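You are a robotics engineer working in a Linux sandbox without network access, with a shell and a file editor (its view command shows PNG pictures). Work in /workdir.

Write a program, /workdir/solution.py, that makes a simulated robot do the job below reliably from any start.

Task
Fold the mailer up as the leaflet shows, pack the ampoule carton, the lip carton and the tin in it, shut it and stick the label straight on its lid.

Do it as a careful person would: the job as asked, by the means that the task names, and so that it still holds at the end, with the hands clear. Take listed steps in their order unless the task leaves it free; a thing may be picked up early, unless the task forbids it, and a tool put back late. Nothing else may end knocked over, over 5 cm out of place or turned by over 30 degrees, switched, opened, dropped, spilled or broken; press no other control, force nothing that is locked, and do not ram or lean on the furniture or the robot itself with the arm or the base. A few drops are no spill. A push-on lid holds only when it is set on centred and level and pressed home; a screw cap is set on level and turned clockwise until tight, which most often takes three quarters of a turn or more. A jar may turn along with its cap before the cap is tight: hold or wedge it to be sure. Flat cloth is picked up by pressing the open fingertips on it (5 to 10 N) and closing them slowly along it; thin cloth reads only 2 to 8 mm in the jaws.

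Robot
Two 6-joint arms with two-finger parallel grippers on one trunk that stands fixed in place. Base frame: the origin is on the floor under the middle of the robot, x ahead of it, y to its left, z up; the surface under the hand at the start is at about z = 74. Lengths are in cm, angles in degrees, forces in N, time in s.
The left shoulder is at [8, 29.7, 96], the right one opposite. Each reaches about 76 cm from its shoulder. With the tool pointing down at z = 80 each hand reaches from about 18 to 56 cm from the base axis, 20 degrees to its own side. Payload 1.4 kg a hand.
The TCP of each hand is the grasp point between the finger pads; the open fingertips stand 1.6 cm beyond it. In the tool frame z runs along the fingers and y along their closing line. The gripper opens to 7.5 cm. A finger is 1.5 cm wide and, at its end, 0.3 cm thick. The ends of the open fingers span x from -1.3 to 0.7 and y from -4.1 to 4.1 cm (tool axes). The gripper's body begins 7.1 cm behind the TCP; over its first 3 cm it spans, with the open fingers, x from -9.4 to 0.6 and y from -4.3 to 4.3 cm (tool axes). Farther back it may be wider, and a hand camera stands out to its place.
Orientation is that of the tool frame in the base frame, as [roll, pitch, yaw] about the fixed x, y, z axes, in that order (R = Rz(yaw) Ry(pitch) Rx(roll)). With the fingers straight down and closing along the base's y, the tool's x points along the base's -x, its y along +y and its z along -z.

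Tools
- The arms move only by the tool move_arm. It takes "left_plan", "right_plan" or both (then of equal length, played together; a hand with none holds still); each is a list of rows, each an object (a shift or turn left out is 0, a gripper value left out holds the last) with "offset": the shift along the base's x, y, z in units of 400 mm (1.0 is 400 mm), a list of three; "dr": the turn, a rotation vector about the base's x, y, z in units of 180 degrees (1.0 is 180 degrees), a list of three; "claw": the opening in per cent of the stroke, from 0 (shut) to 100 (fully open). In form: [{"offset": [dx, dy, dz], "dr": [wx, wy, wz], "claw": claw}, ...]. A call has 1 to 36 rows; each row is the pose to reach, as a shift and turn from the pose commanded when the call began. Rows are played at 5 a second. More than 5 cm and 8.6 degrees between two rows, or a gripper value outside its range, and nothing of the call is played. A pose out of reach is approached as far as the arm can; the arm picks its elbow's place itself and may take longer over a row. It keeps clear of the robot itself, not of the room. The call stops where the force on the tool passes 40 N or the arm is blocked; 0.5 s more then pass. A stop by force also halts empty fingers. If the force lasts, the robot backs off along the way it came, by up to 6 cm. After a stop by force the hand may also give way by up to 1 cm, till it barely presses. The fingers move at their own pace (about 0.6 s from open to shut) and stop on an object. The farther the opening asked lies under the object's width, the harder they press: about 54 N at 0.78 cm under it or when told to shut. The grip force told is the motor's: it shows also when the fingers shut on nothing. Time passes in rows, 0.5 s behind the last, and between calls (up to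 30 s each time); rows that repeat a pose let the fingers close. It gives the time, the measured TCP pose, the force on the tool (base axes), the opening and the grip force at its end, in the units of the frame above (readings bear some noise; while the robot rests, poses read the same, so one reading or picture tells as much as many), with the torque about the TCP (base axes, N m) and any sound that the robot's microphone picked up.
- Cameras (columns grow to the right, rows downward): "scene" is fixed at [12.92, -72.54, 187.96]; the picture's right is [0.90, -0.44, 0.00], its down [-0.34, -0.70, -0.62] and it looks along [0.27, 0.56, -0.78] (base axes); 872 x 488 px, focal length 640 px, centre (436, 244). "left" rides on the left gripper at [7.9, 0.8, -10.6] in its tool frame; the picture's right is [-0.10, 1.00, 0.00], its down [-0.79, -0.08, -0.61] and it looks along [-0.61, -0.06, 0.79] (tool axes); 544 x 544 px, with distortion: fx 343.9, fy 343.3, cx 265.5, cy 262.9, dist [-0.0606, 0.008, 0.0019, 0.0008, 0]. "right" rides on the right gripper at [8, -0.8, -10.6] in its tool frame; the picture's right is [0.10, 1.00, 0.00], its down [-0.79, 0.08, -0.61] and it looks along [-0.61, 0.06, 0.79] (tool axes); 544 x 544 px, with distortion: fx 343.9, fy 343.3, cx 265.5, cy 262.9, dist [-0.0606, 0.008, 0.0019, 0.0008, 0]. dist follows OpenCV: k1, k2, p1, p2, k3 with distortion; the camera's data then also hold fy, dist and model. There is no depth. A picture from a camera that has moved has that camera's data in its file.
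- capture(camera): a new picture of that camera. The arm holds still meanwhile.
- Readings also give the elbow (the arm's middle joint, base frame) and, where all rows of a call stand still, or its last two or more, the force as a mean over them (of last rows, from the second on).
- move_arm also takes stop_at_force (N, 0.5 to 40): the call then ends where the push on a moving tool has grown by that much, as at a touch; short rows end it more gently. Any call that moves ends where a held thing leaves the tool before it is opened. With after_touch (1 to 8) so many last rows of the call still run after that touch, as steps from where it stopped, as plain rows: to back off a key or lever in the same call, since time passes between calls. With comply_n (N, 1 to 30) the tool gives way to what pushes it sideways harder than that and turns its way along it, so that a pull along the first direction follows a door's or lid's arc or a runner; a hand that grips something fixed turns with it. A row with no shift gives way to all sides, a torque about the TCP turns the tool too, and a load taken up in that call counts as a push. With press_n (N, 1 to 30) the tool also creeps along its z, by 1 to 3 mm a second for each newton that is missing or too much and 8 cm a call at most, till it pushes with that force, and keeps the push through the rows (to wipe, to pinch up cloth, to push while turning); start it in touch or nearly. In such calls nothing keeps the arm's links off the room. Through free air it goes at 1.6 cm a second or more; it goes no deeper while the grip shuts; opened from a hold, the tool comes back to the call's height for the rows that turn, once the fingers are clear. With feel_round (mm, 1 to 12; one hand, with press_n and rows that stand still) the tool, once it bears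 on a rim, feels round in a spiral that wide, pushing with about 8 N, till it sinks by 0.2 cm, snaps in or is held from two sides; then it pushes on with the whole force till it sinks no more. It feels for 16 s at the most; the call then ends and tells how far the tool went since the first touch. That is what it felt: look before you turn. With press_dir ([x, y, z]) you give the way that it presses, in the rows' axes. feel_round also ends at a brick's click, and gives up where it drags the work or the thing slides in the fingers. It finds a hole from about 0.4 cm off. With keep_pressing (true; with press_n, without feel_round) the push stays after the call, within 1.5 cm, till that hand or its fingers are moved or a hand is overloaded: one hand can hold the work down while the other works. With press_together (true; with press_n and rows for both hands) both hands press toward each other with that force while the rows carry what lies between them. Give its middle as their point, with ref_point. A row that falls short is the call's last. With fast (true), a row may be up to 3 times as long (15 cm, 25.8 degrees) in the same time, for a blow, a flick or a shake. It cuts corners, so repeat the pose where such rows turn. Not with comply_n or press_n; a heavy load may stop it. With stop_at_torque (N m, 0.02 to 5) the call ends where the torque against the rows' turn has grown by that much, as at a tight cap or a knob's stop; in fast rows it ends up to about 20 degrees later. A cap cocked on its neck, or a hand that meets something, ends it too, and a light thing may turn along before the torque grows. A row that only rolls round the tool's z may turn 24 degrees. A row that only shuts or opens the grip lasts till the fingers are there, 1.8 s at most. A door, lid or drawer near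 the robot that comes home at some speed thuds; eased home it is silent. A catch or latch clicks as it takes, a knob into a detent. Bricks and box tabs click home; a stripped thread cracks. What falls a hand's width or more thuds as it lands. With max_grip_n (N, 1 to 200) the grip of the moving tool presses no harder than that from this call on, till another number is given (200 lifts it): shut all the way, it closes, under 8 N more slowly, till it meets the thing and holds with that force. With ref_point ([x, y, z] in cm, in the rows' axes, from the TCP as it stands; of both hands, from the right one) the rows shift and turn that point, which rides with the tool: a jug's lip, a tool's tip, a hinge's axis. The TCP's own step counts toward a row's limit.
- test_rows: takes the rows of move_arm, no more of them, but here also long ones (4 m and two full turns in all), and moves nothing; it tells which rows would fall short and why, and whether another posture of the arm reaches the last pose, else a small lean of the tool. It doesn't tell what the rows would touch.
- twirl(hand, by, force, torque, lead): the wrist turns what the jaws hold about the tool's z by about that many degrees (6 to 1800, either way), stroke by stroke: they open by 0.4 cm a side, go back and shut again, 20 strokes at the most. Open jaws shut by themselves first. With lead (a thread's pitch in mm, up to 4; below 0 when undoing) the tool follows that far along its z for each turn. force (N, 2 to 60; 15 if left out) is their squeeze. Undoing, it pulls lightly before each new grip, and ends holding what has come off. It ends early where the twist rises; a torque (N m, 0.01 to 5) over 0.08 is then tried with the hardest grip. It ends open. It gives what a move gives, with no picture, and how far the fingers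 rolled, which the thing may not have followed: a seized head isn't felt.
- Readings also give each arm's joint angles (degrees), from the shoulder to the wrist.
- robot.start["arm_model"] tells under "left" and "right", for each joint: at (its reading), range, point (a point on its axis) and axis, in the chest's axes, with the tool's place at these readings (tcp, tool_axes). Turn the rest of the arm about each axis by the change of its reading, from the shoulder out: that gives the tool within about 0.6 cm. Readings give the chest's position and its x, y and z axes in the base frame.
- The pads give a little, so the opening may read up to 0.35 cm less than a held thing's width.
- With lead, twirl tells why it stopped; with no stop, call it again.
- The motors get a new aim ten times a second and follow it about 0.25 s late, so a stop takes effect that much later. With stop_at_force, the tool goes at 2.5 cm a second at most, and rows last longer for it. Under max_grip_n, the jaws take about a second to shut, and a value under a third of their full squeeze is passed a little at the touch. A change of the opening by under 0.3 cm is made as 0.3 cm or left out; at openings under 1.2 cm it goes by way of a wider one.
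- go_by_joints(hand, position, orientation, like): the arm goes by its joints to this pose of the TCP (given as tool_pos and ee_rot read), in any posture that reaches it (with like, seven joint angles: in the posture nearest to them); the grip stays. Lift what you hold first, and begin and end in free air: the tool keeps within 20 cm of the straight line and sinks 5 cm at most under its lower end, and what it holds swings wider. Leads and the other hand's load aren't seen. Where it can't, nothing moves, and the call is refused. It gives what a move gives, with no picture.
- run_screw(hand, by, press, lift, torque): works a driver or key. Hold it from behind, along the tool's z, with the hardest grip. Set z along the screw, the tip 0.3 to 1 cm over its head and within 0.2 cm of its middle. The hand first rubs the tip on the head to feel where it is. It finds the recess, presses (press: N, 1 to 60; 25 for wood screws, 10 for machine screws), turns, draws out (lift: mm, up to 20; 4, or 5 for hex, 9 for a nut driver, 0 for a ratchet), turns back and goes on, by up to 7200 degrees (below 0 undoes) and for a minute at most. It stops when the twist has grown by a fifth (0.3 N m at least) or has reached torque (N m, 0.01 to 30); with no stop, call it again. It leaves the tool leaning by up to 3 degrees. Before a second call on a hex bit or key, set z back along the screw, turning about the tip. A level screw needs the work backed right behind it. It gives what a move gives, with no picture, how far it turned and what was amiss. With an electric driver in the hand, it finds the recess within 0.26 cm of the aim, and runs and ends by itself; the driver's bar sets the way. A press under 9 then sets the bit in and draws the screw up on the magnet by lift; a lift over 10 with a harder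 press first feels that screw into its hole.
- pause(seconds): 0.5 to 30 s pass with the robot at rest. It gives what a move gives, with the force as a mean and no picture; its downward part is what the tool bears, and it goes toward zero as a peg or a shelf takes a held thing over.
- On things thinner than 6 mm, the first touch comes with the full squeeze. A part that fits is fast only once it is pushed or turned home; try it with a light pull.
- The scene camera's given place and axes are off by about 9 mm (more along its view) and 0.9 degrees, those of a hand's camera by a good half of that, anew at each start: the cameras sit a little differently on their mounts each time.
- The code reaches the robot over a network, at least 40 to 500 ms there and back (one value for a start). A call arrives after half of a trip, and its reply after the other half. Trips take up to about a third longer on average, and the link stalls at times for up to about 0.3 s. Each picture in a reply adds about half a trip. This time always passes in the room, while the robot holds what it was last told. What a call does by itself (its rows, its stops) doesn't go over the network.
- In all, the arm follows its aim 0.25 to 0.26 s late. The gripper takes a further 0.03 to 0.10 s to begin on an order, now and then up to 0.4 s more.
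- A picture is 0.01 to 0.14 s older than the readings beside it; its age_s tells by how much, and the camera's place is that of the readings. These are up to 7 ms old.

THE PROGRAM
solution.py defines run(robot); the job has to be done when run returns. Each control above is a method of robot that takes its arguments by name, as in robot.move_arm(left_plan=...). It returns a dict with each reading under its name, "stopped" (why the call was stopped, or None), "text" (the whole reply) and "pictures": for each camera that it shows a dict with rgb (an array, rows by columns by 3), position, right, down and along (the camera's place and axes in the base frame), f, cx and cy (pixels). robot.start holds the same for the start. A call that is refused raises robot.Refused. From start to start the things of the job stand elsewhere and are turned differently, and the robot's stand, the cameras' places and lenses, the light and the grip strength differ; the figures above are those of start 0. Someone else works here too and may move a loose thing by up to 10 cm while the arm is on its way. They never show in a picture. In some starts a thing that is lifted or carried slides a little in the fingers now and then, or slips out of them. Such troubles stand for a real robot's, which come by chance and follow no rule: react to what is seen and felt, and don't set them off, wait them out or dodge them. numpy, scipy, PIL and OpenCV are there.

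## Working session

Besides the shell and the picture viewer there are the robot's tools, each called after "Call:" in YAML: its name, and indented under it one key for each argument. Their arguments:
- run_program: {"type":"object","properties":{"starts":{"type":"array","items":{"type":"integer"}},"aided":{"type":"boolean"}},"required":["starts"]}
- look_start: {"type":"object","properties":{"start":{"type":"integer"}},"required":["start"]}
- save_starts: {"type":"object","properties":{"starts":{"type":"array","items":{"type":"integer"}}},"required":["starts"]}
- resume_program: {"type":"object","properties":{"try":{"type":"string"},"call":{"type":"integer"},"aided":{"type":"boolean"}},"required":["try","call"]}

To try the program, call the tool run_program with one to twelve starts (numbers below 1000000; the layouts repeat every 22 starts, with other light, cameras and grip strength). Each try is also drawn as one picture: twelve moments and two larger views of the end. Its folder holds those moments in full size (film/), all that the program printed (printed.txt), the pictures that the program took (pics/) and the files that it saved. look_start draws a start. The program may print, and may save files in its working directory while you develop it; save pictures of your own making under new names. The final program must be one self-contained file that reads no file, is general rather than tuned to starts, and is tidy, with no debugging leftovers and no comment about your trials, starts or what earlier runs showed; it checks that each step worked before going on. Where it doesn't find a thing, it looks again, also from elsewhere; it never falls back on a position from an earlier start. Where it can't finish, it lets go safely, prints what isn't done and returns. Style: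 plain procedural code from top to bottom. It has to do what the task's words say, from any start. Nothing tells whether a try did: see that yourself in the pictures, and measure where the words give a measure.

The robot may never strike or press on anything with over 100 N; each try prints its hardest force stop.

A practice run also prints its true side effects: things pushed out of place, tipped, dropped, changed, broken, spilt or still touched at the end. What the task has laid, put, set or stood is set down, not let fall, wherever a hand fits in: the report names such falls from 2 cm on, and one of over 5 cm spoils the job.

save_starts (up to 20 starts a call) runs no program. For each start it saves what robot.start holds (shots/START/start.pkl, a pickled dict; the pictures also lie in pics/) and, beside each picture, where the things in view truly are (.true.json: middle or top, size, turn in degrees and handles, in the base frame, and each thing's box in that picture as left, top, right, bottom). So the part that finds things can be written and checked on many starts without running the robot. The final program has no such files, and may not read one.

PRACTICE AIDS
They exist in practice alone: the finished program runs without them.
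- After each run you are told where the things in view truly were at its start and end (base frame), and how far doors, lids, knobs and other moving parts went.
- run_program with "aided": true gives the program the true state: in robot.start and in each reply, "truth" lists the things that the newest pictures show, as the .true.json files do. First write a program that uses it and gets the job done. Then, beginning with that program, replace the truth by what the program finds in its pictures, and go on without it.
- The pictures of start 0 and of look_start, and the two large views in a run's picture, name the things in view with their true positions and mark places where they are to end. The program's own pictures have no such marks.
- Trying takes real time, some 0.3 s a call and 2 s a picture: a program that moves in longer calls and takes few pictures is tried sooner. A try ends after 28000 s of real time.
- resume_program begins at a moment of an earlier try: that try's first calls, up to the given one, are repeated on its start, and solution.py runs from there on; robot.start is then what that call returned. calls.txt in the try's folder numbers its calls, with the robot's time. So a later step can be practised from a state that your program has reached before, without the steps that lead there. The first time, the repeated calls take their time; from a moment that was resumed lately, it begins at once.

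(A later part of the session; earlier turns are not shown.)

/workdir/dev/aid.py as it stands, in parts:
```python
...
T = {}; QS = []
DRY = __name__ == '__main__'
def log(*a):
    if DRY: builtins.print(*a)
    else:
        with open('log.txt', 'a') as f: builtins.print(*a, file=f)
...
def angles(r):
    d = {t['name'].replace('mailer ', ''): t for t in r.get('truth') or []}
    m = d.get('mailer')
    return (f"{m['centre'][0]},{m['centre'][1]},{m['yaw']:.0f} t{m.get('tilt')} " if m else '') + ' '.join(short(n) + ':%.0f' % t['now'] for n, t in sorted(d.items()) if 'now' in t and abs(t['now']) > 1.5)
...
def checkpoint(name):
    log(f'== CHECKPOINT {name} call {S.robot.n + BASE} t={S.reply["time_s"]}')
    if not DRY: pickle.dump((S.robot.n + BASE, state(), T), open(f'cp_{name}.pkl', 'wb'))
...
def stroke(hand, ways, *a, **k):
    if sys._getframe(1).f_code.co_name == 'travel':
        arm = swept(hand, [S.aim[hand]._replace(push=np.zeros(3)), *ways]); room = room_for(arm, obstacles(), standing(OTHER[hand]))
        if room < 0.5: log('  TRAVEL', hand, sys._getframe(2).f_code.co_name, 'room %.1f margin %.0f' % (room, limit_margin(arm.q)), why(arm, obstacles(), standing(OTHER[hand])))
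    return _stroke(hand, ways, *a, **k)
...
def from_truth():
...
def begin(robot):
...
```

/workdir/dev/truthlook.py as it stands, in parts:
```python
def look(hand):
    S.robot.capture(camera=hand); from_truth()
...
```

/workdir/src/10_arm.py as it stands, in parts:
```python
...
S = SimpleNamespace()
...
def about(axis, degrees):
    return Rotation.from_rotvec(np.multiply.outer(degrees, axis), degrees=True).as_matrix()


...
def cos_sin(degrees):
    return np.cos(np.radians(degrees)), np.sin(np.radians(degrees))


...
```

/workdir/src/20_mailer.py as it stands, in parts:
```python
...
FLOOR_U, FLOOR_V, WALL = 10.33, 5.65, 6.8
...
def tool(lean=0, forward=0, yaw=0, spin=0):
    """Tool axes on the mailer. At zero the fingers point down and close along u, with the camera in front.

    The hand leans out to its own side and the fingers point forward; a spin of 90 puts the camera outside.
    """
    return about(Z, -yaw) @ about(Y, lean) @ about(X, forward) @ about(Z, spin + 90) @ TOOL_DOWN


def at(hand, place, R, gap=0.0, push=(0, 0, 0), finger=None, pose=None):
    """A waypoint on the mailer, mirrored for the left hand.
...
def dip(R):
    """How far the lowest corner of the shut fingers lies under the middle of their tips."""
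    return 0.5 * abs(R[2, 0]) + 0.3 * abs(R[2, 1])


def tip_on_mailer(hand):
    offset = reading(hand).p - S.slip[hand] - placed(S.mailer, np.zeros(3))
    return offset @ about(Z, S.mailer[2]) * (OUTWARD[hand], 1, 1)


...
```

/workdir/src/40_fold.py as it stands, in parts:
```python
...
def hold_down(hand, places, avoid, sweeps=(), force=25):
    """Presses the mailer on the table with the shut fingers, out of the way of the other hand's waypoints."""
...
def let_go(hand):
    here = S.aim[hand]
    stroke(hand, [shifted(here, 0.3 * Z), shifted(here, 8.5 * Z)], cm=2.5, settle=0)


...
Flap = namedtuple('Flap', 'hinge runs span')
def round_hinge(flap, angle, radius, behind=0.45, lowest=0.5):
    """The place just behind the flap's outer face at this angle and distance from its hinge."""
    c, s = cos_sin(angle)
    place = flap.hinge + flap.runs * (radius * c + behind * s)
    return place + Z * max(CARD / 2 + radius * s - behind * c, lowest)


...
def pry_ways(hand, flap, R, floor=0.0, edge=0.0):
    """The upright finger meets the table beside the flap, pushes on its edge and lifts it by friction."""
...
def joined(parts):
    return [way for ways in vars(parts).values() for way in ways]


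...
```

View /workdir/runs/037_start1/film.png

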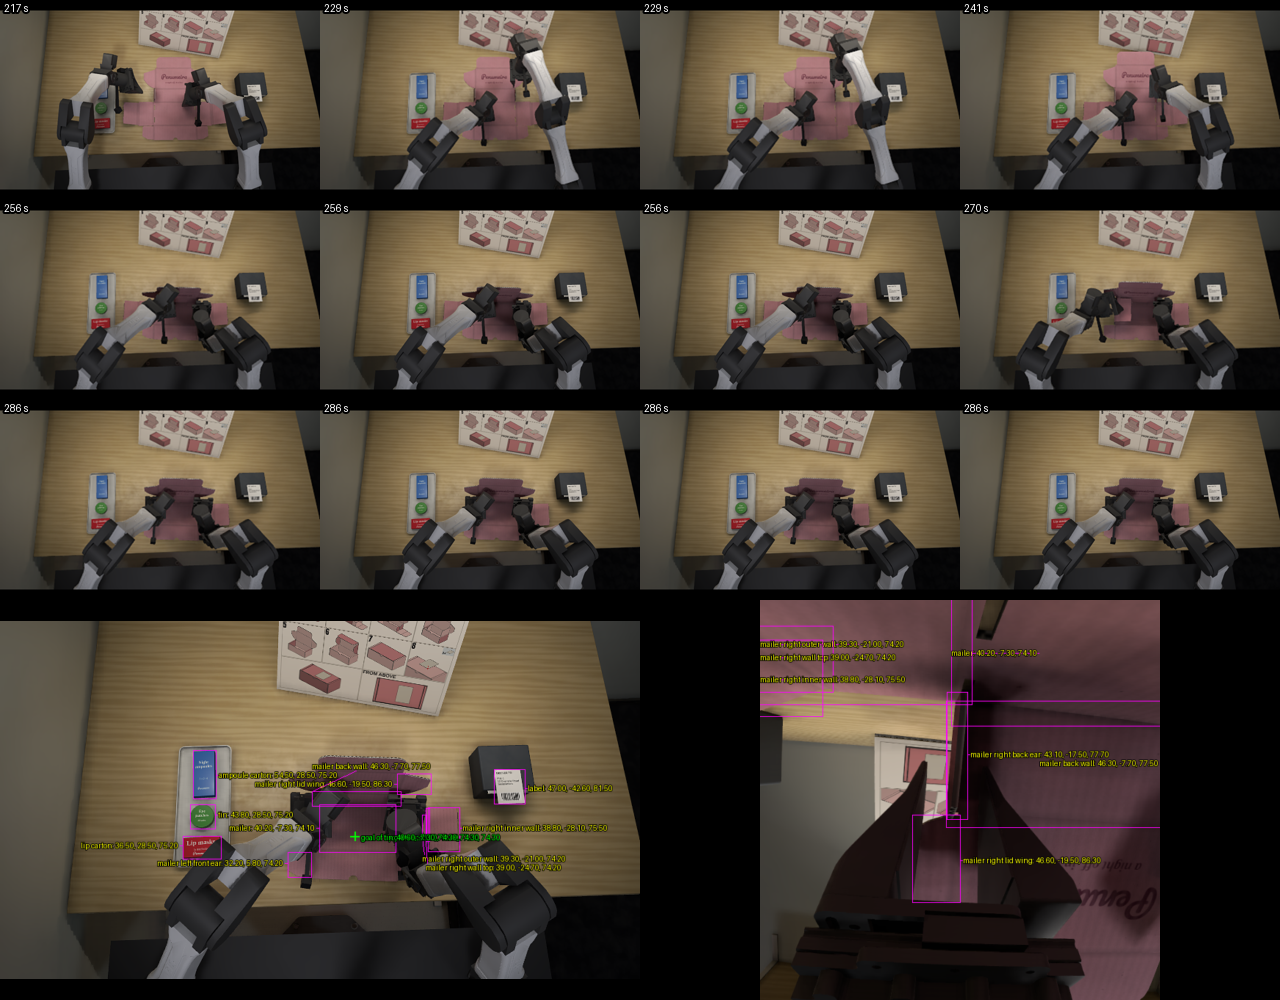

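View /workdir/v/leaf.png

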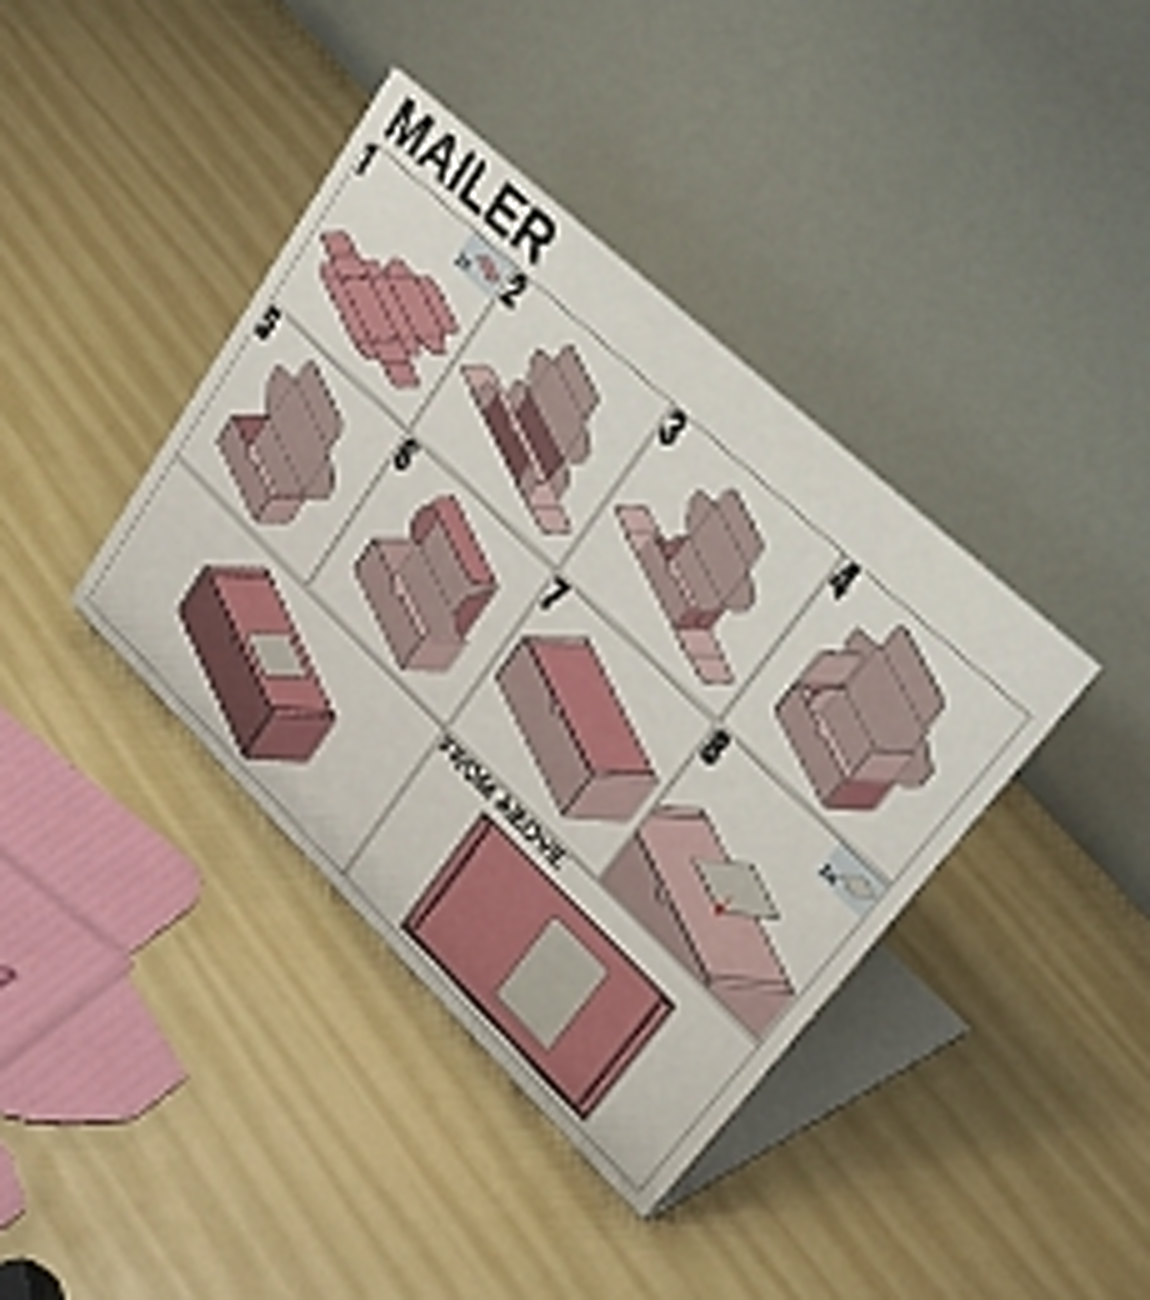

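```bash
cd /workdir; cat > dev/t6.py <<'EOF'
def run(robot):
    global VERBOSE
    begin(robot); from_truth()
    flap = Flap(np.array([4.0, -FLOOR_V, 0]), -Y, WALL); h='right'
    R = tool(0, 0, spin=90)
    R2 = tool(15, 0, spin=90)
    def carry(angle, radius=5.6, F=0, u=6.5):
        c, s = cos_sin(angle)
        f = Flap(np.array([u, -FLOOR_V, 0]), -Y, WALL)
        return at(h, round_hinge(f, angle, radius), R2, push=F * (s * Y + c * Z))
    hold_down('left', [(-1, 3.8), (0, 3.8), (1, 3.8)], joined(pry_ways(h, flap, R)) + [carry(a) for a in (90, 130, 172)], [{'front wall': 90}], force=22)
    stroke('left', [S.aim['left']._replace(push=S.aim['left'].push - 6 * X)])
    VERBOSE = 0
    def say(tag):
        log(tag, S.reply['time_s'], 'tip', tip_on_mailer(h), 'F', S.reply['right_ft_force'], 'L', S.reply['left_ft_force'], angles(S.reply))
    def way(r, z, inward=0, down=0):
        return at(h, flap.hinge + flap.runs * (r + 0.3) + z * Z, R, 0, -inward * flap.runs - down * Z)
    for F, top in ((13, 36), (10, 75)):
        stroke(h, [way(8.1, 3)], cm=3); look(h)
        stroke(h, [way(8.1, 0.1), way(8.1, 0, 0, 6)], cm=0.8)
        floor = tip_on_mailer(h)[2]
        stroke(h, [way(8.1, floor, 2, 4), way(6.8, floor, 9, 4), way(6.8, floor, F, 4)], cm=0.6); say('pushed')
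        edge = np.clip((tip_on_mailer(h) - flap.hinge) @ flap.runs - flap.span - 0.3, -0.8, 0.8)
        log('floor edge', floor, edge)
        ways = []
        for angle in np.arange(0, top + 1, 12):
            c, s = cos_sin(angle)
            ways.append(way(edge + 6.8 * c, floor + (0.3 if top < 50 else -0.3 * (angle > 5)) + 6.8 * s, F * c if top < 50 else F * (1 - angle / 150), -min(angle / 8, 3)))
        if top < 50:
            stroke(h, ways, cm=1.6, settle=0); say('lifted')
            stroke(h, [way(8.5, 4)], cm=2); look(h)
        else:
            for w in ways[1:]: stroke(h, [w], cm=1.6, settle=0); say('lift2')
    checkpoint('up')
    for angle, F in ((80, 4), (100, 5), (120, 6), (140, 7), (160, 8), (175, 9)):
        stroke(h, [carry(angle, F=F)]); say('carry %d' % angle)
    stroke(h, [carry(175, F=15)]); say('press')
    stroke(h, [carry(175, F=6), carry(150, F=4), carry(120, F=2), carry(95), carry(80), carry(70, 8)]); say('back')
    look(h); let_go('left'); checkpoint('front')
EOF
dev/mk dev/t6.py -r runs/024_start1/cp_straight.pkl -d 1 -v | grep -v -E "^(lift|carry|push|floor|press|back)"
```

```text
--- start 1
  choose hold_down l {'place': (1, 3.8), 'lean': 40, 'forward': 10, 'yaw': -25} cost 5.0 margin 35 q3 57 strain 15 room 0.7 (0.7s) cloud 1.6 ball 35 row 3/7 at [-13.  -6.   7.] table 4.8 beam 16.5 arm 1.2
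dry ok 48.4 s 33 calls 5 looks
```

Call:
resume_program:
  try: "runs/024_start1"
  call: 12
  aided: true

```text
start 1: the program crashed; ended at 40 s after 11 calls; force stops 1, the hardest at 40 N; side effects: gift is still touched; picture: runs/038_start1/film.png
truly, at the start (base frame, cm): mailer middle [40.7, -3.7, 74.1], turned -99.0 degrees; ampoule carton middle [54.5, 28.5, 75.2], turned -88.0 degrees; mailer inside top [41.1, -3.8, 74.3], turned -99.0 degrees; lip carton middle [36.5, 28.5, 75.2], turned -88.0 degrees; tin middle [43.8, 28.5, 75.2], turned -90.0 degrees; label middle [47.0, -42.6, 81.5], turned -90.0 degrees; label feeder middle [51.3, -42.6, 77.7], turned -90.0 degrees; mailer right inner wall middle [37.5, -24.7, 74.1], turned to 0.0 degrees (shut 90.0, open 0.0); mailer right wall top middle [38.1, -21.0, 74.1], turned to 0.0 degrees (shut 90.0, open 0.0); goods tray middle [47.0, 28.5, 74.6], turned -90.0 degrees; mailer right outer wall middle [38.7, -17.3, 74.1], turned to -0.0 degrees (shut 90.0, open 0.0); mailer right front ear middle [30.0, -14.8, 74.1], turned to -0.0 degrees (shut 90.0, open 0.0); mailer right back ear middle [47.6, -17.4, 74.1], turned to 0.0 degrees (shut 90.0, open 0.0); mailer left inner wall middle [43.9, 17.2, 74.1], turned to 0.0 degrees (shut 90.0, open 0.0); mailer left front ear middle [33.8, 10.0, 74.1], turned to -0.0 degrees (shut 90.0, open 0.0); mailer left wall top middle [43.4, 13.6, 74.1], turned to 0.0 degrees (shut 90.0, open 0.0)
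truly, at the end (base frame, cm): mailer middle [40.8, -6.3, 74.1], turned -89.0 degrees; ampoule carton middle [54.5, 28.5, 75.2], turned -88.0 degrees; mailer inside top [41.2, -6.3, 74.3], turned -89.0 degrees; lip carton middle [36.5, 28.5, 75.2], turned -88.0 degrees; tin middle [43.8, 28.5, 75.2], turned -90.0 degrees; label middle [47.0, -42.6, 81.5], turned -90.0 degrees; mailer front wall middle [31.7, -6.4, 74.2], turned to 0.5 degrees (shut 90.0, open 0.0); mailer back wall middle [49.8, -6.2, 74.2], turned to 0.2 degrees (shut 90.0, open 0.0); mailer right front ear middle [32.0, -18.9, 74.2], turned to 0.0 degrees (shut 90.0, open 0.0); mailer left back ear middle [49.5, 6.3, 74.2], turned to 0.4 degrees (shut 90.0, open 0.0); mailer left outer wall middle [40.6, 7.5, 74.2], turned to 0.7 degrees (shut 90.0, open 0.0); mailer lid middle [58.7, -6.1, 74.2], turned to -0.2 degrees (shut 90.0, open 0.0); mailer left wall top middle [40.5, 11.2, 74.2], turned to 0.1 degrees (shut 90.0, open 0.0); mailer right outer wall middle [40.9, -20.0, 74.2], turned to 0.4 degrees (shut 90.0, open 0.0); mailer right back ear middle [49.8, -18.7, 74.2], turned to 0.4 degrees (shut 90.0, open 0.0); mailer left front ear middle [31.7, 6.1, 74.2], turned to 0.0 degrees (shut 90.0, open 0.0)
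truly, parts that move: mailer right inner wall turns from 90 (shut) to 0 (open) degrees: 0 at the start, 0 to 0 on the way, -0 at the end; mailer right wall top turns from 90 (shut) to 0 (open) degrees: 0 at the start, 0 to 0 on the way, -0 at the end; mailer right outer wall turns from 90 (shut) to 0 (open) degrees: -0 at the start, -0 to 0.4 on the way, 0.4 at the end; mailer right front ear turns from 90 (shut) to 0 (open) degrees: -0 at the start, -0 to -0 on the way, 0 at the end; mailer right back ear turns from 90 (shut) to 0 (open) degrees: 0 at the start, 0 to 0.4 on the way, 0.4 at the end; mailer left inner wall turns from 90 (shut) to 0 (open) degrees: 0 at the start, 0 to 0 on the way, -0 at the end; mailer left front ear turns from 90 (shut) to 0 (open) degrees: -0 at the start, -0 to -0 on the way, 0 at the end; mailer left wall top turns from 90 (shut) to 0 (open) degrees: 0 at the start, 0 to 0.2 on the way, 0.1 at the end
Traceback (most recent call last):
  File "solution.py", line 932, in run
    stroke(h, ways, cm=1.6, settle=0); say('lifted')
    ~~~~~~^^^^^^^^^^^^^^^^^^^^^^^^^^^
  File "solution.py", line 858, in stroke
    return _stroke(hand, ways, *a, **k)
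  File "solution.py", line 234, in stroke
    raise Failed(f'the {hand} hand was stopped on its way')
<run_path>.Failed: the right hand was stopped on its way
```

```bash
cd /workdir; dev/lg
```

```text
runs/038_start1
  choose hold_down l {'place': (1, 3.8), 'lean': 40, 'forward': 10, 'yaw': -25} cost 5.0 margin 35 q3 57 strain 15 room 0.7 (0.7s) cloud 1.6 ball 35 row 3/7 at [-13.  -6.   7.] table 4.8 beam 16.5 arm
#15 cap l 40.1,-6.2,-92 t0 
#16 hold_down l tip 0.9 3.7 2.5 err -0.1 -0.1 0.1 F 2 -3 1 g0.0 | 40.1,-6.2,-92 t0 
#17 hold_down l tip 1.3 3.4 -0.2 err 0.3 -0.4 -0.7 F 1 -0 25 g0.0 | 40.1,-6.2,-92 t0 
#18 run l tip 1.3 3.0 -0.3 err 0.3 -0.8 -0.7 F 1 2 24 g0.0 | 40.1,-6.2,-92 t0 
#20 cap r 40.1,-6.2,-92 t0 
pushed 38.4 tip [  4.17 -12.14   0.29] F [-10.9, -0.1, -0.9] L [6.6, -1.0, 21.8] 40.3,-6.2,-91 t0 
floor edge 0.010060922741004672 -0.6135496894578696
   TEXT stopped in row 3 (left hand): the force on the tool passed its limit at 40 N (the readings are from after the stop); the commanded pose is now the measured one ['stopped in row 3 (left hand): 
  File "solution.py", line 932, in run
    stroke(h, ways, cm=1.6, settle=0); say('lifted')
    ~~~~~~^^^^^^^^^^^^^^^^^^^^^^^^^^^
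  File "solution.py", line 858, in stroke
    return _stroke(hand, ways, *a, **k)
  File "solution.py", line 234, in stroke
    raise Failed(f'the {hand} hand was stopped on its way')
<run_path>.Failed: the right hand was stopped on its way
```

```bash
cd /workdir; grep TEXT runs/038_start1/log.txt; cat runs/038_start1/calls.txt | tail -5 | cut -c1-400; grep -h -B3 "stopped in" runs/0[23]*/log.txt | cut -c1-260 | tail -40
```

```text
   TEXT stopped in row 3 (left hand): the force on the tool passed its limit at 40 N (the readings are from after the stop); the commanded pose is now the measured one ['stopped in row 3 (left hand): the force on the tool passed its limit at 40 N (the readings are from after the stop); the commanded pose is now the measured one']
19 34.5 s move_arm
20 34.7 s capture
21 36.6 s move_arm
22 38.4 s move_arm
23 39.5 s move_arm
#20 run r tip 2.5 -14.2 0.2 err -0.0 -0.2 0.2 F 1 0 13 g0.0 | 40.1,-6.2,-92 t0 
#21 run r tip 2.6 -12.5 0.2 err 0.1 0.2 0.1 F 2 -10 6 g0.0 | 40.1,-6.2,-92 t0 
#22 cap r 40.1,-6.2,-92 t0 
   TEXT stopped in row 1 (left hand): the force on the tool passed its limit at 40 N (the readings are from after the stop); the commanded pose is now the measured one ['stopped in row 1 (left hand): the force on the tool passed its limit at 40 N (the readings
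--
#16 hold_down l tip -0.2 2.9 2.4 err -0.2 -0.1 0.1 F -2 7 0 g0.0 | 40.1,-6.2,-92 t0 
#17 hold_down l tip 0.3 2.5 -0.3 err 0.3 -0.5 -0.7 F -1 5 24 g0.0 | 40.1,-6.2,-92 t0 
#19 cap r 40.1,-6.2,-92 t0 
   TEXT stopped in row 4 (left hand): the force on the tool passed its limit at 40 N (the readings are from after the stop); the commanded pose is now the measured one ['stopped in row 4 (left hand): the force on the tool passed its limit at 40 N (the readings
--
16 60.9 [ 3.55 -9.06  2.41] [0.0, 0.7, -3.3] 0.0 edge z 0.00 [31.3, -6.0, 74.1] [43.3, 31.6, 0.0, 112.4, 35.2, 87.3, -45.1]
#53 cap r 40.3,-6.2,-92 t0 
#56 cap r 40.6,-6.2,-91 t0 
   TEXT stopped in row 1 (left hand): the force on the tool passed its limit at 40 N (the readings are from after the stop); the commanded pose is now the measured one ['stopped in row 1 (left hand): the force on the tool passed its limit at 40 N (the readings
--
  choose raise_back_wall r {'forward': -2} cost 6.2 margin 4 q3 30 room 1.3 (0.0s) 
#124 cap l 40.3,-6.3,-92 t0 lbe:96 rbe:96 rwT:7
#125 hold_down l tip 1.0 -0.4 2.4 err 0.0 -0.4 -0.0 F -1 0 3 g0.0 | 40.3,-6.3,-92 t0 lbe:96 lwT:6 rbe:96
   TEXT stopped in row 10 (left hand): the arm was blocked (hand on something outside); the commanded pose is now the measured one ['stopped in row 10 (left hand): the arm was blocked (hand on something outside); the commanded pose is now the measured one']
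--
#20 cap r 40.1,-6.2,-92 t0 
pushed 38.4 tip [  4.17 -12.14   0.29] F [-10.9, -0.1, -0.9] L [6.6, -1.0, 21.8] 40.3,-6.2,-91 t0 
floor edge 0.010060922741004672 -0.6135496894578696
   TEXT stopped in row 3 (left hand): the force on the tool passed its limit at 40 N (the readings are from after the stop); the commanded pose is now the measured one ['stopped in row 3 (left hand): the force on the tool passed its limit at 40 N (the readings
```

View /workdir/runs/038_start1/film.png

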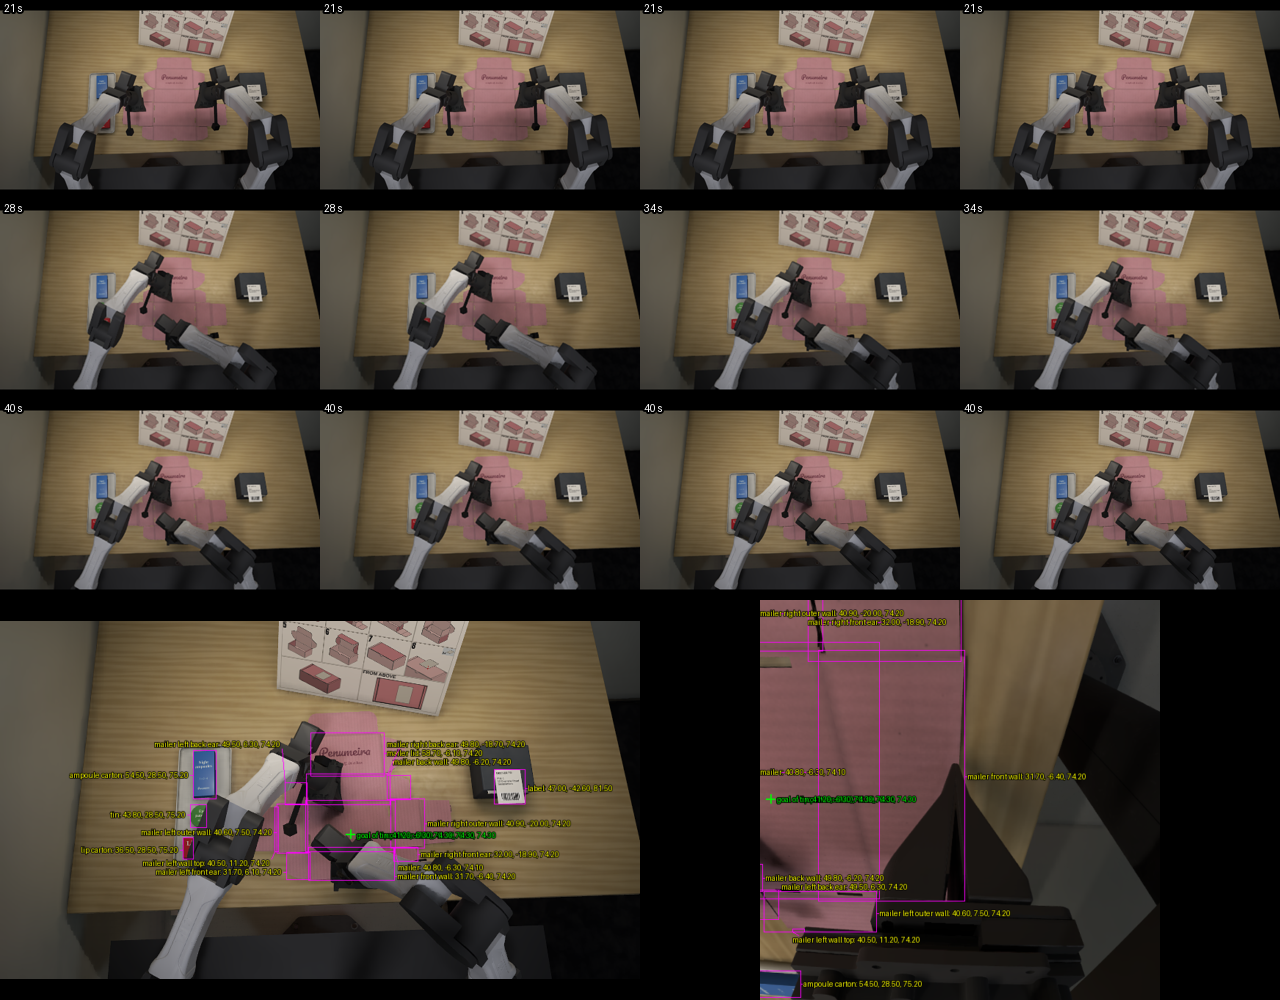

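```bash
cd /workdir; cat > dev/t6.py <<'EOF'
def run(robot):
    global VERBOSE
    begin(robot); from_truth()
    flap = Flap(np.array([4.0, -FLOOR_V, 0]), -Y, WALL); h='right'
    R = tool(0, 0, spin=90)
    R2 = tool(15, 0, spin=90)
    def carry(angle, radius=5.6, F=0, u=6.5):
        c, s = cos_sin(angle)
        f = Flap(np.array([u, -FLOOR_V, 0]), -Y, WALL)
        return at(h, round_hinge(f, angle, radius), R2, push=F * (s * Y + c * Z))
    hold_down('left', [(-1, 3.8), (0, 3.8), (1, 3.8)], joined(pry_ways(h, flap, R)) + [carry(a) for a in (90, 130, 172)], [{'front wall': 90}], force=18)
    stroke('left', [S.aim['left']._replace(push=S.aim['left'].push - 4 * X)])
    VERBOSE = 0
    def say(tag):
        log(tag, S.reply['time_s'], 'tip', tip_on_mailer(h), 'F', S.reply['right_ft_force'], 'L', S.reply['left_ft_force'], angles(S.reply), T.get('mailer front wall', {}).get('now'))
    def way(r, z, inward=0, down=0, lean=0, fwd=0):
        R = tool(lean, fwd, spin=90)
        return at(h, flap.hinge + flap.runs * (r + 0.3) + (z + dip(R)) * Z + 0.55 * (1 - cos_sin(lean)[0]) * X, R, 0, -inward * flap.runs - down * Z)
    F = 7.5
    stroke(h, [way(8.1, 3, lean=-5)], cm=3); look(h)
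    stroke(h, [way(8.1, 0.1, lean=-5), way(8.1, 0, 0, 6, lean=-5)], cm=0.8)
    floor = tip_on_mailer(h)[2]
    stroke(h, [way(8.1, floor, 2, 4, -5), way(6.8, floor, 9, 4, -5), way(6.8, floor, F, 4, -5)], cm=0.6); say('pushed')
    edge = np.clip((tip_on_mailer(h) - flap.hinge) @ flap.runs - flap.span - 0.3, -0.8, 0.8)
    log('floor edge', floor, edge)
    for lean in (8, 20, 35):
        stroke(h, [way(6.8 + edge, floor, F, 4, lean)], settle=0); say('cam')
    look(h)
    for angle in np.arange(0, 73, 12):
        c, s = cos_sin(angle)
        stroke(h, [way(edge + 6.8 * c, floor - 0.3 * (angle > 5) + 6.8 * s, F * (1 - angle / 250), -min(angle / 10, 2), 35 - angle / 4)], cm=1.6, settle=0); say('lift')
        if not DRY and angle > 20 and T['mailer front wall']['now'] < 3: return
    checkpoint('up')
    for angle, F in ((80, 4), (100, 5), (120, 6), (140, 7), (160, 8), (175, 9)):
        stroke(h, [carry(angle, F=F)]); say('carry %d' % angle)
    stroke(h, [carry(175, F=15)]); say('press')
    stroke(h, [carry(175, F=6), carry(150, F=4), carry(120, F=2), carry(95), carry(80), carry(70, 8)]); say('back')
    look(h); let_go('left'); checkpoint('front')
EOF
dev/mk dev/t6.py -r runs/024_start1/cp_straight.pkl -d 1 -v | grep -v -E "^(lift|carry|push|floor|press|back|cam)"
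```

```text
--- start 1
  choose hold_down l {'place': (1, 3.8), 'lean': 40, 'forward': 10, 'yaw': -25} cost 4.2 margin 35 q3 57 strain 12 room 0.7 (0.9s) cloud 1.6 ball 35 row 3/7 at [-13.  -6.   7.] table 4.8 beam 17.0 arm 1.2
dry ok 44.0 s 31 calls 4 looks
```

Call:
resume_program:
  try: "runs/024_start1"
  call: 12
  aided: true

```text
start 1: the program ran to its end; ended at 45 s after 17 calls; force stops 0; side effects: gift is still touched; picture: runs/039_start1/film.png
truly, at the start (base frame, cm): mailer middle [40.7, -3.7, 74.1], turned -99.0 degrees; ampoule carton middle [54.5, 28.5, 75.2], turned -88.0 degrees; mailer inside top [41.1, -3.8, 74.3], turned -99.0 degrees; lip carton middle [36.5, 28.5, 75.2], turned -88.0 degrees; tin middle [43.8, 28.5, 75.2], turned -90.0 degrees; label middle [47.0, -42.6, 81.5], turned -90.0 degrees; label feeder middle [51.3, -42.6, 77.7], turned -90.0 degrees; mailer right inner wall middle [37.5, -24.7, 74.1], turned to 0.0 degrees (shut 90.0, open 0.0); mailer right wall top middle [38.1, -21.0, 74.1], turned to 0.0 degrees (shut 90.0, open 0.0); goods tray middle [47.0, 28.5, 74.6], turned -90.0 degrees; mailer right outer wall middle [38.7, -17.3, 74.1], turned to -0.0 degrees (shut 90.0, open 0.0); mailer right front ear middle [30.0, -14.8, 74.1], turned to -0.0 degrees (shut 90.0, open 0.0); mailer right back ear middle [47.6, -17.4, 74.1], turned to 0.0 degrees (shut 90.0, open 0.0); mailer left inner wall middle [43.9, 17.2, 74.1], turned to 0.0 degrees (shut 90.0, open 0.0); mailer left front ear middle [33.8, 10.0, 74.1], turned to -0.0 degrees (shut 90.0, open 0.0); mailer left wall top middle [43.4, 13.6, 74.1], turned to 0.0 degrees (shut 90.0, open 0.0)
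truly, at the end (base frame, cm): mailer middle [40.1, -6.2, 74.1], turned -92.0 degrees; ampoule carton middle [54.5, 28.5, 75.2], turned -88.0 degrees; mailer inside top [40.5, -6.2, 74.3], turned -92.0 degrees; lip carton middle [36.5, 28.5, 75.2], turned -88.0 degrees; tin middle [43.8, 28.5, 75.2], turned -90.0 degrees; label middle [47.0, -42.6, 81.5], turned -90.0 degrees; mailer back wall middle [49.2, -6.6, 74.1], turned to 0.0 degrees (shut 90.0, open 0.0); mailer front wall middle [31.1, -5.9, 74.2], turned to 0.1 degrees (shut 90.0, open 0.0); mailer left back ear middle [49.5, 5.9, 74.2], turned to 0.1 degrees (shut 90.0, open 0.0); mailer right front ear middle [30.7, -18.4, 74.2], turned to 0.0 degrees (shut 90.0, open 0.0); mailer left outer wall middle [40.6, 7.5, 74.2], turned to 0.2 degrees (shut 90.0, open 0.0); mailer right outer wall middle [39.6, -20.0, 74.2], turned to 0.0 degrees (shut 90.0, open 0.0); mailer lid middle [58.0, -6.9, 74.2], turned to -0.0 degrees (shut 90.0, open 0.0); mailer left wall top middle [40.8, 11.3, 74.2], turned to 0.2 degrees (shut 90.0, open 0.0); mailer right back ear middle [48.5, -19.1, 74.2], turned to 0.2 degrees (shut 90.0, open 0.0); mailer left front ear middle [31.7, 6.6, 74.2], turned to 0.0 degrees (shut 90.0, open 0.0)
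truly, parts that move: mailer right inner wall turns from 90 (shut) to 0 (open) degrees: 0 at the start, 0 to 0 on the way, -0 at the end; mailer right wall top turns from 90 (shut) to 0 (open) degrees: 0 at the start, 0 to 0 on the way, -0 at the end; mailer right outer wall turns from 90 (shut) to 0 (open) degrees: -0 at the start, -0 to -0 on the way, 0 at the end; mailer right front ear turns from 90 (shut) to 0 (open) degrees: -0 at the start, -0 to -0 on the way, 0 at the end; mailer right back ear turns from 90 (shut) to 0 (open) degrees: 0 at the start, 0 to 0.2 on the way, 0.2 at the end; mailer left inner wall turns from 90 (shut) to 0 (open) degrees: 0 at the start, 0 to 0 on the way, -0 at the end; mailer left front ear turns from 90 (shut) to 0 (open) degrees: -0 at the start, -0 to -0 on the way, 0 at the end; mailer left wall top turns from 90 (shut) to 0 (open) degrees: 0 at the start, 0 to 0.2 on the way, 0.2 at the end
```

```bash
cd /workdir; dev/lg
```

```text
runs/039_start1
  choose hold_down l {'place': (1, 3.8), 'lean': 40, 'forward': 10, 'yaw': -25} cost 4.2 margin 35 q3 57 strain 12 room 0.7 (0.9s) cloud 1.6 ball 35 row 3/7 at [-13.  -6.   7.] table 4.8 beam 17.0 arm
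#15 cap l 40.1,-6.2,-92 t0 
#16 hold_down l tip 0.9 3.7 2.5 err -0.1 -0.1 0.1 F 1 -0 1 g0.0 | 40.1,-6.2,-92 t0 
#17 hold_down l tip 1.2 3.4 -0.1 err 0.2 -0.4 -0.5 F -0 6 20 g0.0 | 40.1,-6.2,-92 t0 
#18 run l tip 1.2 3.1 -0.0 err 0.2 -0.7 -0.5 F 0 2 19 g0.0 | 40.1,-6.2,-92 t0 
#20 cap r 40.1,-6.2,-92 t0 
pushed 38.5 tip [  3.97 -12.68   0.08] F [-8.7, -0.3, 4.2] L [3.7, 1.0, 20.0] 40.1,-6.2,-92 t0  0.0
floor edge 0.03662379261493242 -0.07443999963302889
cam 39.8 tip [  3.96 -12.5    0.22] F [-3.4, 5.0, -0.6] L [3.7, 0.1, 20.3] 40.1,-6.2,-92 t0  0.2
cam 40.9 tip [  4.06 -12.43   0.41] F [-3.8, 4.0, 0.9] L [3.8, 0.0, 19.8] 40.1,-6.2,-92 t0  0.3
cam 42.1 tip [  4.3  -12.33   0.62] F [-4.4, 3.1, 2.1] L [3.1, 0.4, 20.2] 40.1,-6.2,-92 t0  0.1
#26 cap r 40.1,-6.2,-92 t0 
lift 43.1 tip [  4.24 -12.26   0.64] F [-6.7, 0.3, 0.0] L [3.4, 0.1, 19.8] 40.1,-6.2,-92 t0  0.1
lift 44.0 tip [  4.19 -12.22   1.53] F [-7.2, -2.1, -4.3] L [3.4, 0.4, 19.1] 40.1,-6.2,-92 t0 fw:7 6.9
lift 44.9 tip [ 1.71 -6.32  5.9 ] F [1.1, 0.3, -0.6] L [3.8, 0.4, 19.3] 40.1,-6.2,-92 t0  0.1
```

```bash
cd /workdir
cat > dev/t6.py <<'EOF'
def run(robot):
    global VERBOSE
    begin(robot); from_truth()
    flap = Flap(np.array([5.0, -FLOOR_V, 0]), -Y, WALL); h='right'
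    R = tool(0, 0, spin=90)
    R2 = tool(15, 10, spin=90)
    def carry(angle, radius=5.6, F=0, u=6.5):
        c, s = cos_sin(angle)
        f = Flap(np.array([u, -FLOOR_V, 0]), -Y, WALL)
        return at(h, round_hinge(f, angle, radius), R2, push=F * (s * Y + c * Z))
    hold_down('left', [(-1, 3.8), (0, 3.8), (1, 3.8)], joined(pry_ways(h, flap, R)) + [carry(a) for a in (90, 130, 172)], [{'front wall': 90}], force=18)
    stroke('left', [S.aim['left']._replace(push=S.aim['left'].push - 4 * X)])
    VERBOSE = 0
    def tip(): return tip_on_mailer(h) - S.aim[h].gap / 2 * Y
    def say(tag):
        log(tag, S.reply['time_s'], 'tip', tip(), 'F', S.reply['right_ft_force'], 'L', S.reply['left_ft_force'], angles(S.reply), T.get('mailer front wall', {}).get('now'))
    def way(r, z, inward=0, down=0, lean=0, yaw=12, fwd=11, gap=6):
        R = about(Z, -yaw) @ about(X, fwd) @ tool(lean, spin=90)
        return at(h, flap.hinge + flap.runs * r + (z + 0.5 * abs(R[2, 0])) * Z + 0.55 * (1 - cos_sin(lean)[0]) * X, R, gap, -inward * flap.runs - down * Z, finger=-Y)
    F = 7.5
    for mode in ('cam', 'lift'):
        stroke(h, [way(8.3, 3, lean=-3)], cm=3); look(h)
        stroke(h, [way(8.3, 0.1, lean=-3), way(8.3, 0, 0, 6, lean=-3)], cm=0.8)
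        floor = tip()[2] - 3 * np.sin(np.radians(11))
        stroke(h, [way(8.3, floor, 2, 4, -3), way(6.9, floor, 9, 4, -3), way(6.9, floor, F, 4, -3)], cm=0.6); say('pushed')
        edge = np.clip((tip() - flap.hinge) @ flap.runs - flap.span, -0.8, 0.8)
        log('floor edge', floor, edge)
        z, down = (floor, 3) if mode == 'cam' else (floor + 0.8, 0)
        if mode == 'lift': stroke(h, [way(6.8 + edge, z + 0.2, F, down, -3)], settle=0); say('up')
        for lean, yaw in ((18, 12), (38, 12), (38, -15)):
            stroke(h, [way(6.8 + edge, z, F, down, lean, yaw)], settle=0); say('cam')
        look(h)
        for angle in np.arange(12, 73, 12):
            c, s = cos_sin(angle)
            stroke(h, [way(edge + 6.8 * c - 0.1, floor - 0.9 + 6.8 * s, F * (1 - angle / 250), -min(angle / 10, 2), 38 - angle / 3, -15 + angle / 5, 11 + min(angle / 3, 8), 6 - angle / 20)], cm=1.6, settle=0); say('lift')
            if not DRY and angle > 20 and T['mailer front wall']['now'] < 3: break
        else: break
        stroke(h, [way(6, 6), way(8.3, 6)], cm=2)
    else: return
    checkpoint('up'); look(h)
    c, s = cos_sin(72)
    stroke(h, [way(6.8 * c + 2.5, 7.5, 0, 0, 15, 0, 10, 2.4), way(6.8 * c + 5, 9, 0, 0, 15, 0, 10, 0)]); look(h)
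    stroke(h, [carry(20, 8.5), carry(15, 6.5), carry(40, 6, 2), carry(60, 5.6, 3)])
    for angle, F in ((80, 4), (100, 5), (120, 6), (140, 7), (160, 8), (175, 9)):
        stroke(h, [carry(angle, F=F)]); say('carry %d' % angle)
    stroke(h, [carry(175, F=15)]); say('press')
    stroke(h, [carry(175, F=6), carry(150, F=4), carry(120, F=2), carry(95), carry(80), carry(70, 8)]); say('back')
    look(h); let_go('left'); checkpoint('front')
EOF
dev/mk dev/t6.py -r runs/024_start1/cp_straight.pkl -d 1 -v | grep -v -E "^(lift|carry|push|floor|press|back|cam|up)"
```

```text
--- start 1
  choose hold_down l {'place': (1, 3.8), 'lean': 40, 'forward': 10, 'yaw': -25} cost 1.0 margin 35 q3 57 strain 12 room 1.5 (0.7s) 
dry ok 49.8 s 34 calls 6 looks
```

Call:
resume_program:
  try: "runs/024_start1"
  call: 12
  aided: true

```text
start 1: the program ran to its end; ended at 71 s after 34 calls; force stops 0; side effects: none; picture: runs/040_start1/film.png
truly, at the start (base frame, cm): mailer middle [40.7, -3.7, 74.1], turned -99.0 degrees; ampoule carton middle [54.5, 28.5, 75.2], turned -88.0 degrees; mailer inside top [41.1, -3.8, 74.3], turned -99.0 degrees; lip carton middle [36.5, 28.5, 75.2], turned -88.0 degrees; tin middle [43.8, 28.5, 75.2], turned -90.0 degrees; label middle [47.0, -42.6, 81.5], turned -90.0 degrees; label feeder middle [51.3, -42.6, 77.7], turned -90.0 degrees; mailer right inner wall middle [37.5, -24.7, 74.1], turned to 0.0 degrees (shut 90.0, open 0.0); mailer right wall top middle [38.1, -21.0, 74.1], turned to 0.0 degrees (shut 90.0, open 0.0); goods tray middle [47.0, 28.5, 74.6], turned -90.0 degrees; mailer right outer wall middle [38.7, -17.3, 74.1], turned to -0.0 degrees (shut 90.0, open 0.0); mailer right front ear middle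 [30.0, -14.8, 74.1], turned to -0.0 degrees (shut 90.0, open 0.0); mailer right back ear middle [47.6, -17.4, 74.1], turned to 0.0 degrees (shut 90.0, open 0.0); mailer left inner wall middle [43.9, 17.2, 74.1], turned to 0.0 degrees (shut 90.0, open 0.0); mailer left front ear middle [33.8, 10.0, 74.1], turned to -0.0 degrees (shut 90.0, open 0.0); mailer left wall top middle [43.4, 13.6, 74.1], turned to 0.0 degrees (shut 90.0, open 0.0)
truly, at the end (base frame, cm): mailer middle [40.5, -6.4, 74.1], turned -90.0 degrees; ampoule carton middle [54.5, 28.5, 75.2], turned -88.0 degrees; mailer inside top [40.9, -6.4, 74.3], turned -90.0 degrees; lip carton middle [36.5, 28.5, 75.2], turned -88.0 degrees; label middle [47.0, -42.6, 81.5], turned -90.0 degrees; mailer right front ear middle [33.3, -18.4, 77.4], turned to -38.8 degrees (shut 90.0, open 0.0); mailer front wall middle [34.8, -6.4, 77.5], turned to 88.2 degrees (shut 90.0, open 0.0); mailer back wall middle [49.6, -6.3, 74.2], turned to 0.0 degrees (shut 90.0, open 0.0); mailer right outer wall middle [40.7, -20.1, 74.2], turned to 0.1 degrees (shut 90.0, open 0.0); mailer left back ear middle [49.3, 6.2, 74.2], turned to 0.4 degrees (shut 90.0, open 0.0); mailer left outer wall middle [40.4, 7.4, 74.2], turned to 0.1 degrees (shut 90.0, open 0.0); mailer left front ear middle [33.1, 5.5, 77.4], turned to -38.8 degrees (shut 90.0, open 0.0); mailer right wall top middle [40.7, -23.9, 74.2], turned to -0.1 degrees (shut 90.0, open 0.0); mailer lid middle [58.5, -6.2, 74.2], turned to -0.0 degrees (shut 90.0, open 0.0); mailer left wall top middle [40.4, 11.1, 74.2], turned to 0.2 degrees (shut 90.0, open 0.0); mailer right inner wall middle [40.7, -27.5, 74.2], turned to -0.1 degrees (shut 90.0, open 0.0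)
truly, parts that move: mailer right inner wall turns from 90 (shut) to 0 (open) degrees: 0 at the start, -0.1 to 0 on the way, -0.1 at the end; mailer right wall top turns from 90 (shut) to 0 (open) degrees: 0 at the start, -0.1 to 0 on the way, -0.1 at the end; mailer right outer wall turns from 90 (shut) to 0 (open) degrees: -0 at the start, -0 to 0.4 on the way, 0.1 at the end; mailer right front ear turns from 90 (shut) to 0 (open) degrees: -0 at the start, -78.7 to -0 on the way, -38.8 at the end; mailer right back ear turns from 90 (shut) to 0 (open) degrees: 0 at the start, 0 to 0.5 on the way, 0.5 at the end; mailer left inner wall turns from 90 (shut) to 0 (open) degrees: 0 at the start, 0 to 0 on the way, -0 at the end; mailer left front ear turns from 90 (shut) to 0 (open) degrees: -0 at the start, -78.7 to -0 on the way, -38.8 at the end; mailer left wall top turns from 90 (shut) to 0 (open) degrees: 0 at the start, 0 to 0.2 on the way, 0.2 at the end
```

```bash
cd /workdir; dev/lg
```

```text
runs/040_start1
#15 cap l 40.1,-6.2,-92 t0 
#16 hold_down l tip 0.9 3.7 2.5 err -0.1 -0.1 0.1 F 1 -1 1 g0.0 | 40.1,-6.2,-92 t0 
#17 hold_down l tip 1.3 3.5 -0.0 err 0.3 -0.3 -0.5 F 1 -2 21 g0.0 | 40.1,-6.2,-92 t0 
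#18 run l tip 1.3 3.0 -0.2 err 0.3 -0.8 -0.6 F -1 6 19 g0.0 | 40.1,-6.2,-92 t0 
#20 cap r 40.1,-6.2,-92 t0 
pushed 38.4 tip [  5.56 -12.7    0.71] F [-8.4, 0.6, 7.5] L [6.6, -0.2, 19.3] 40.1,-6.2,-92 t0  0.0
floor edge 0.01703178120629234 0.24882129581449863
cam 39.9 tip [  5.64 -12.46   1.1 ] F [-3.8, 5.0, 1.9] L [5.2, 0.0, 19.5] 40.1,-6.2,-92 t0 fw:3 3.0
cam 41.1 tip [  5.44 -12.33   1.34] F [-4.9, 1.7, 7.3] L [4.7, -0.5, 20.0] 40.1,-6.2,-92 t0  1.5
cam 42.6 tip [  4.11 -12.42   1.18] F [-11.4, 1.0, 2.1] L [5.6, 0.0, 20.0] 40.1,-6.2,-92 t0  1.1
#26 cap r 40.1,-6.2,-92 t0 
lift 43.7 tip [  4.16 -12.27   1.7 ] F [-0.2, 0.9, -3.9] L [0.6, 1.5, 19.8] 40.1,-6.2,-92 t0 fw:3 3.1
lift 45.1 tip [  4.5  -11.9    3.12] F [-2.0, 1.1, -4.7] L [2.7, 0.3, 19.6] 40.3,-6.3,-91 t0 fw:13 13.4
lift 46.5 tip [  4.79 -11.41   3.94] F [-6.8, -1.1, -5.7] L [4.5, -0.1, 18.9] 40.4,-6.3,-90 t2 bw:2 fw:18 18.4
lift 47.8 tip [  4.93 -10.68   4.82] F [-5.1, -0.9, -4.7] L [4.4, 0.5, 18.8] 40.5,-6.4,-90 t1 fw:31 30.9
lift 48.9 tip [ 5.   -9.71  5.54] F [-9.5, -6.3, 1.0] L [3.6, 0.1, 18.0] 40.6,-6.4,-90 t0 fw:44 43.7
lift 50.3 tip [ 4.86 -7.06  6.72] F [-5.0, -3.2, 3.4] L [3.3, 0.3, 19.3] 40.6,-6.4,-90 t0 fw:70 70.2
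== CHECKPOINT up call 32 t=50.3
#33 cap r 40.6,-6.4,-90 t0 fw:70
#35 cap r 40.6,-6.4,-90 t0 fw:33
carry 80 57.6 tip [ 6.64 -6.41  5.48] F [-6.4, -1.2, -1.4] L [4.4, 0.1, 19.2] 40.6,-6.4,-90 t0 fw:84 84.2
carry 100 58.8 tip [ 6.68 -4.82  5.52] F [-8.2, -0.6, -0.5] L [3.8, 0.3, 18.8] 40.6,-6.4,-90 t0 fw:99 99.4
carry 120 60.1 tip [ 6.68 -2.96  4.86] F [-8.5, -0.6, 1.9] L [5.3, -0.7, 18.8] 40.5,-6.4,-90 t0 fw:122 121.7
carry 140 61.3 tip [ 6.7  -1.93  3.98] F [-9.2, -0.7, 6.0] L [4.8, 0.8, 18.8] 40.5,-6.4,-90 t0 fw:136 lfe:-3 rfe:-3 136.5
carry 160 62.6 tip [ 6.69 -1.49  3.26] F [-8.0, -1.0, 15.2] L [3.4, -0.1, 18.3] 40.5,-6.4,-90 t0 fw:145 lfe:-21 rfe:-21 145.0
carry 175 63.8 tip [ 6.65 -1.14  2.33] F [-6.1, -0.8, 20.7] L [3.3, 0.7, 18.9] 40.5,-6.4,-90 t0 fw:156 lfe:-56 rfe:-56 155.7
press 64.9 tip [ 6.64 -1.03  1.78] F [-2.6, 0.8, 25.1] L [5.0, -0.7, 18.6] 40.5,-6.4,-90 t0 fw:162 lfe:-79 rfe:-79 161.6
back 69.0 tip [ 6.5  -8.94  7.67] F [3.3, 1.8, -0.9] L [4.1, -0.8, 20.1] 40.5,-6.4,-90 t0 fw:88 lfe:-39 rfe:-39 88.2
#45 cap r 40.5,-6.4,-90 t0 fw:88 lfe:-39 rfe:-39
== CHECKPOINT front call 46 t=71.4
```

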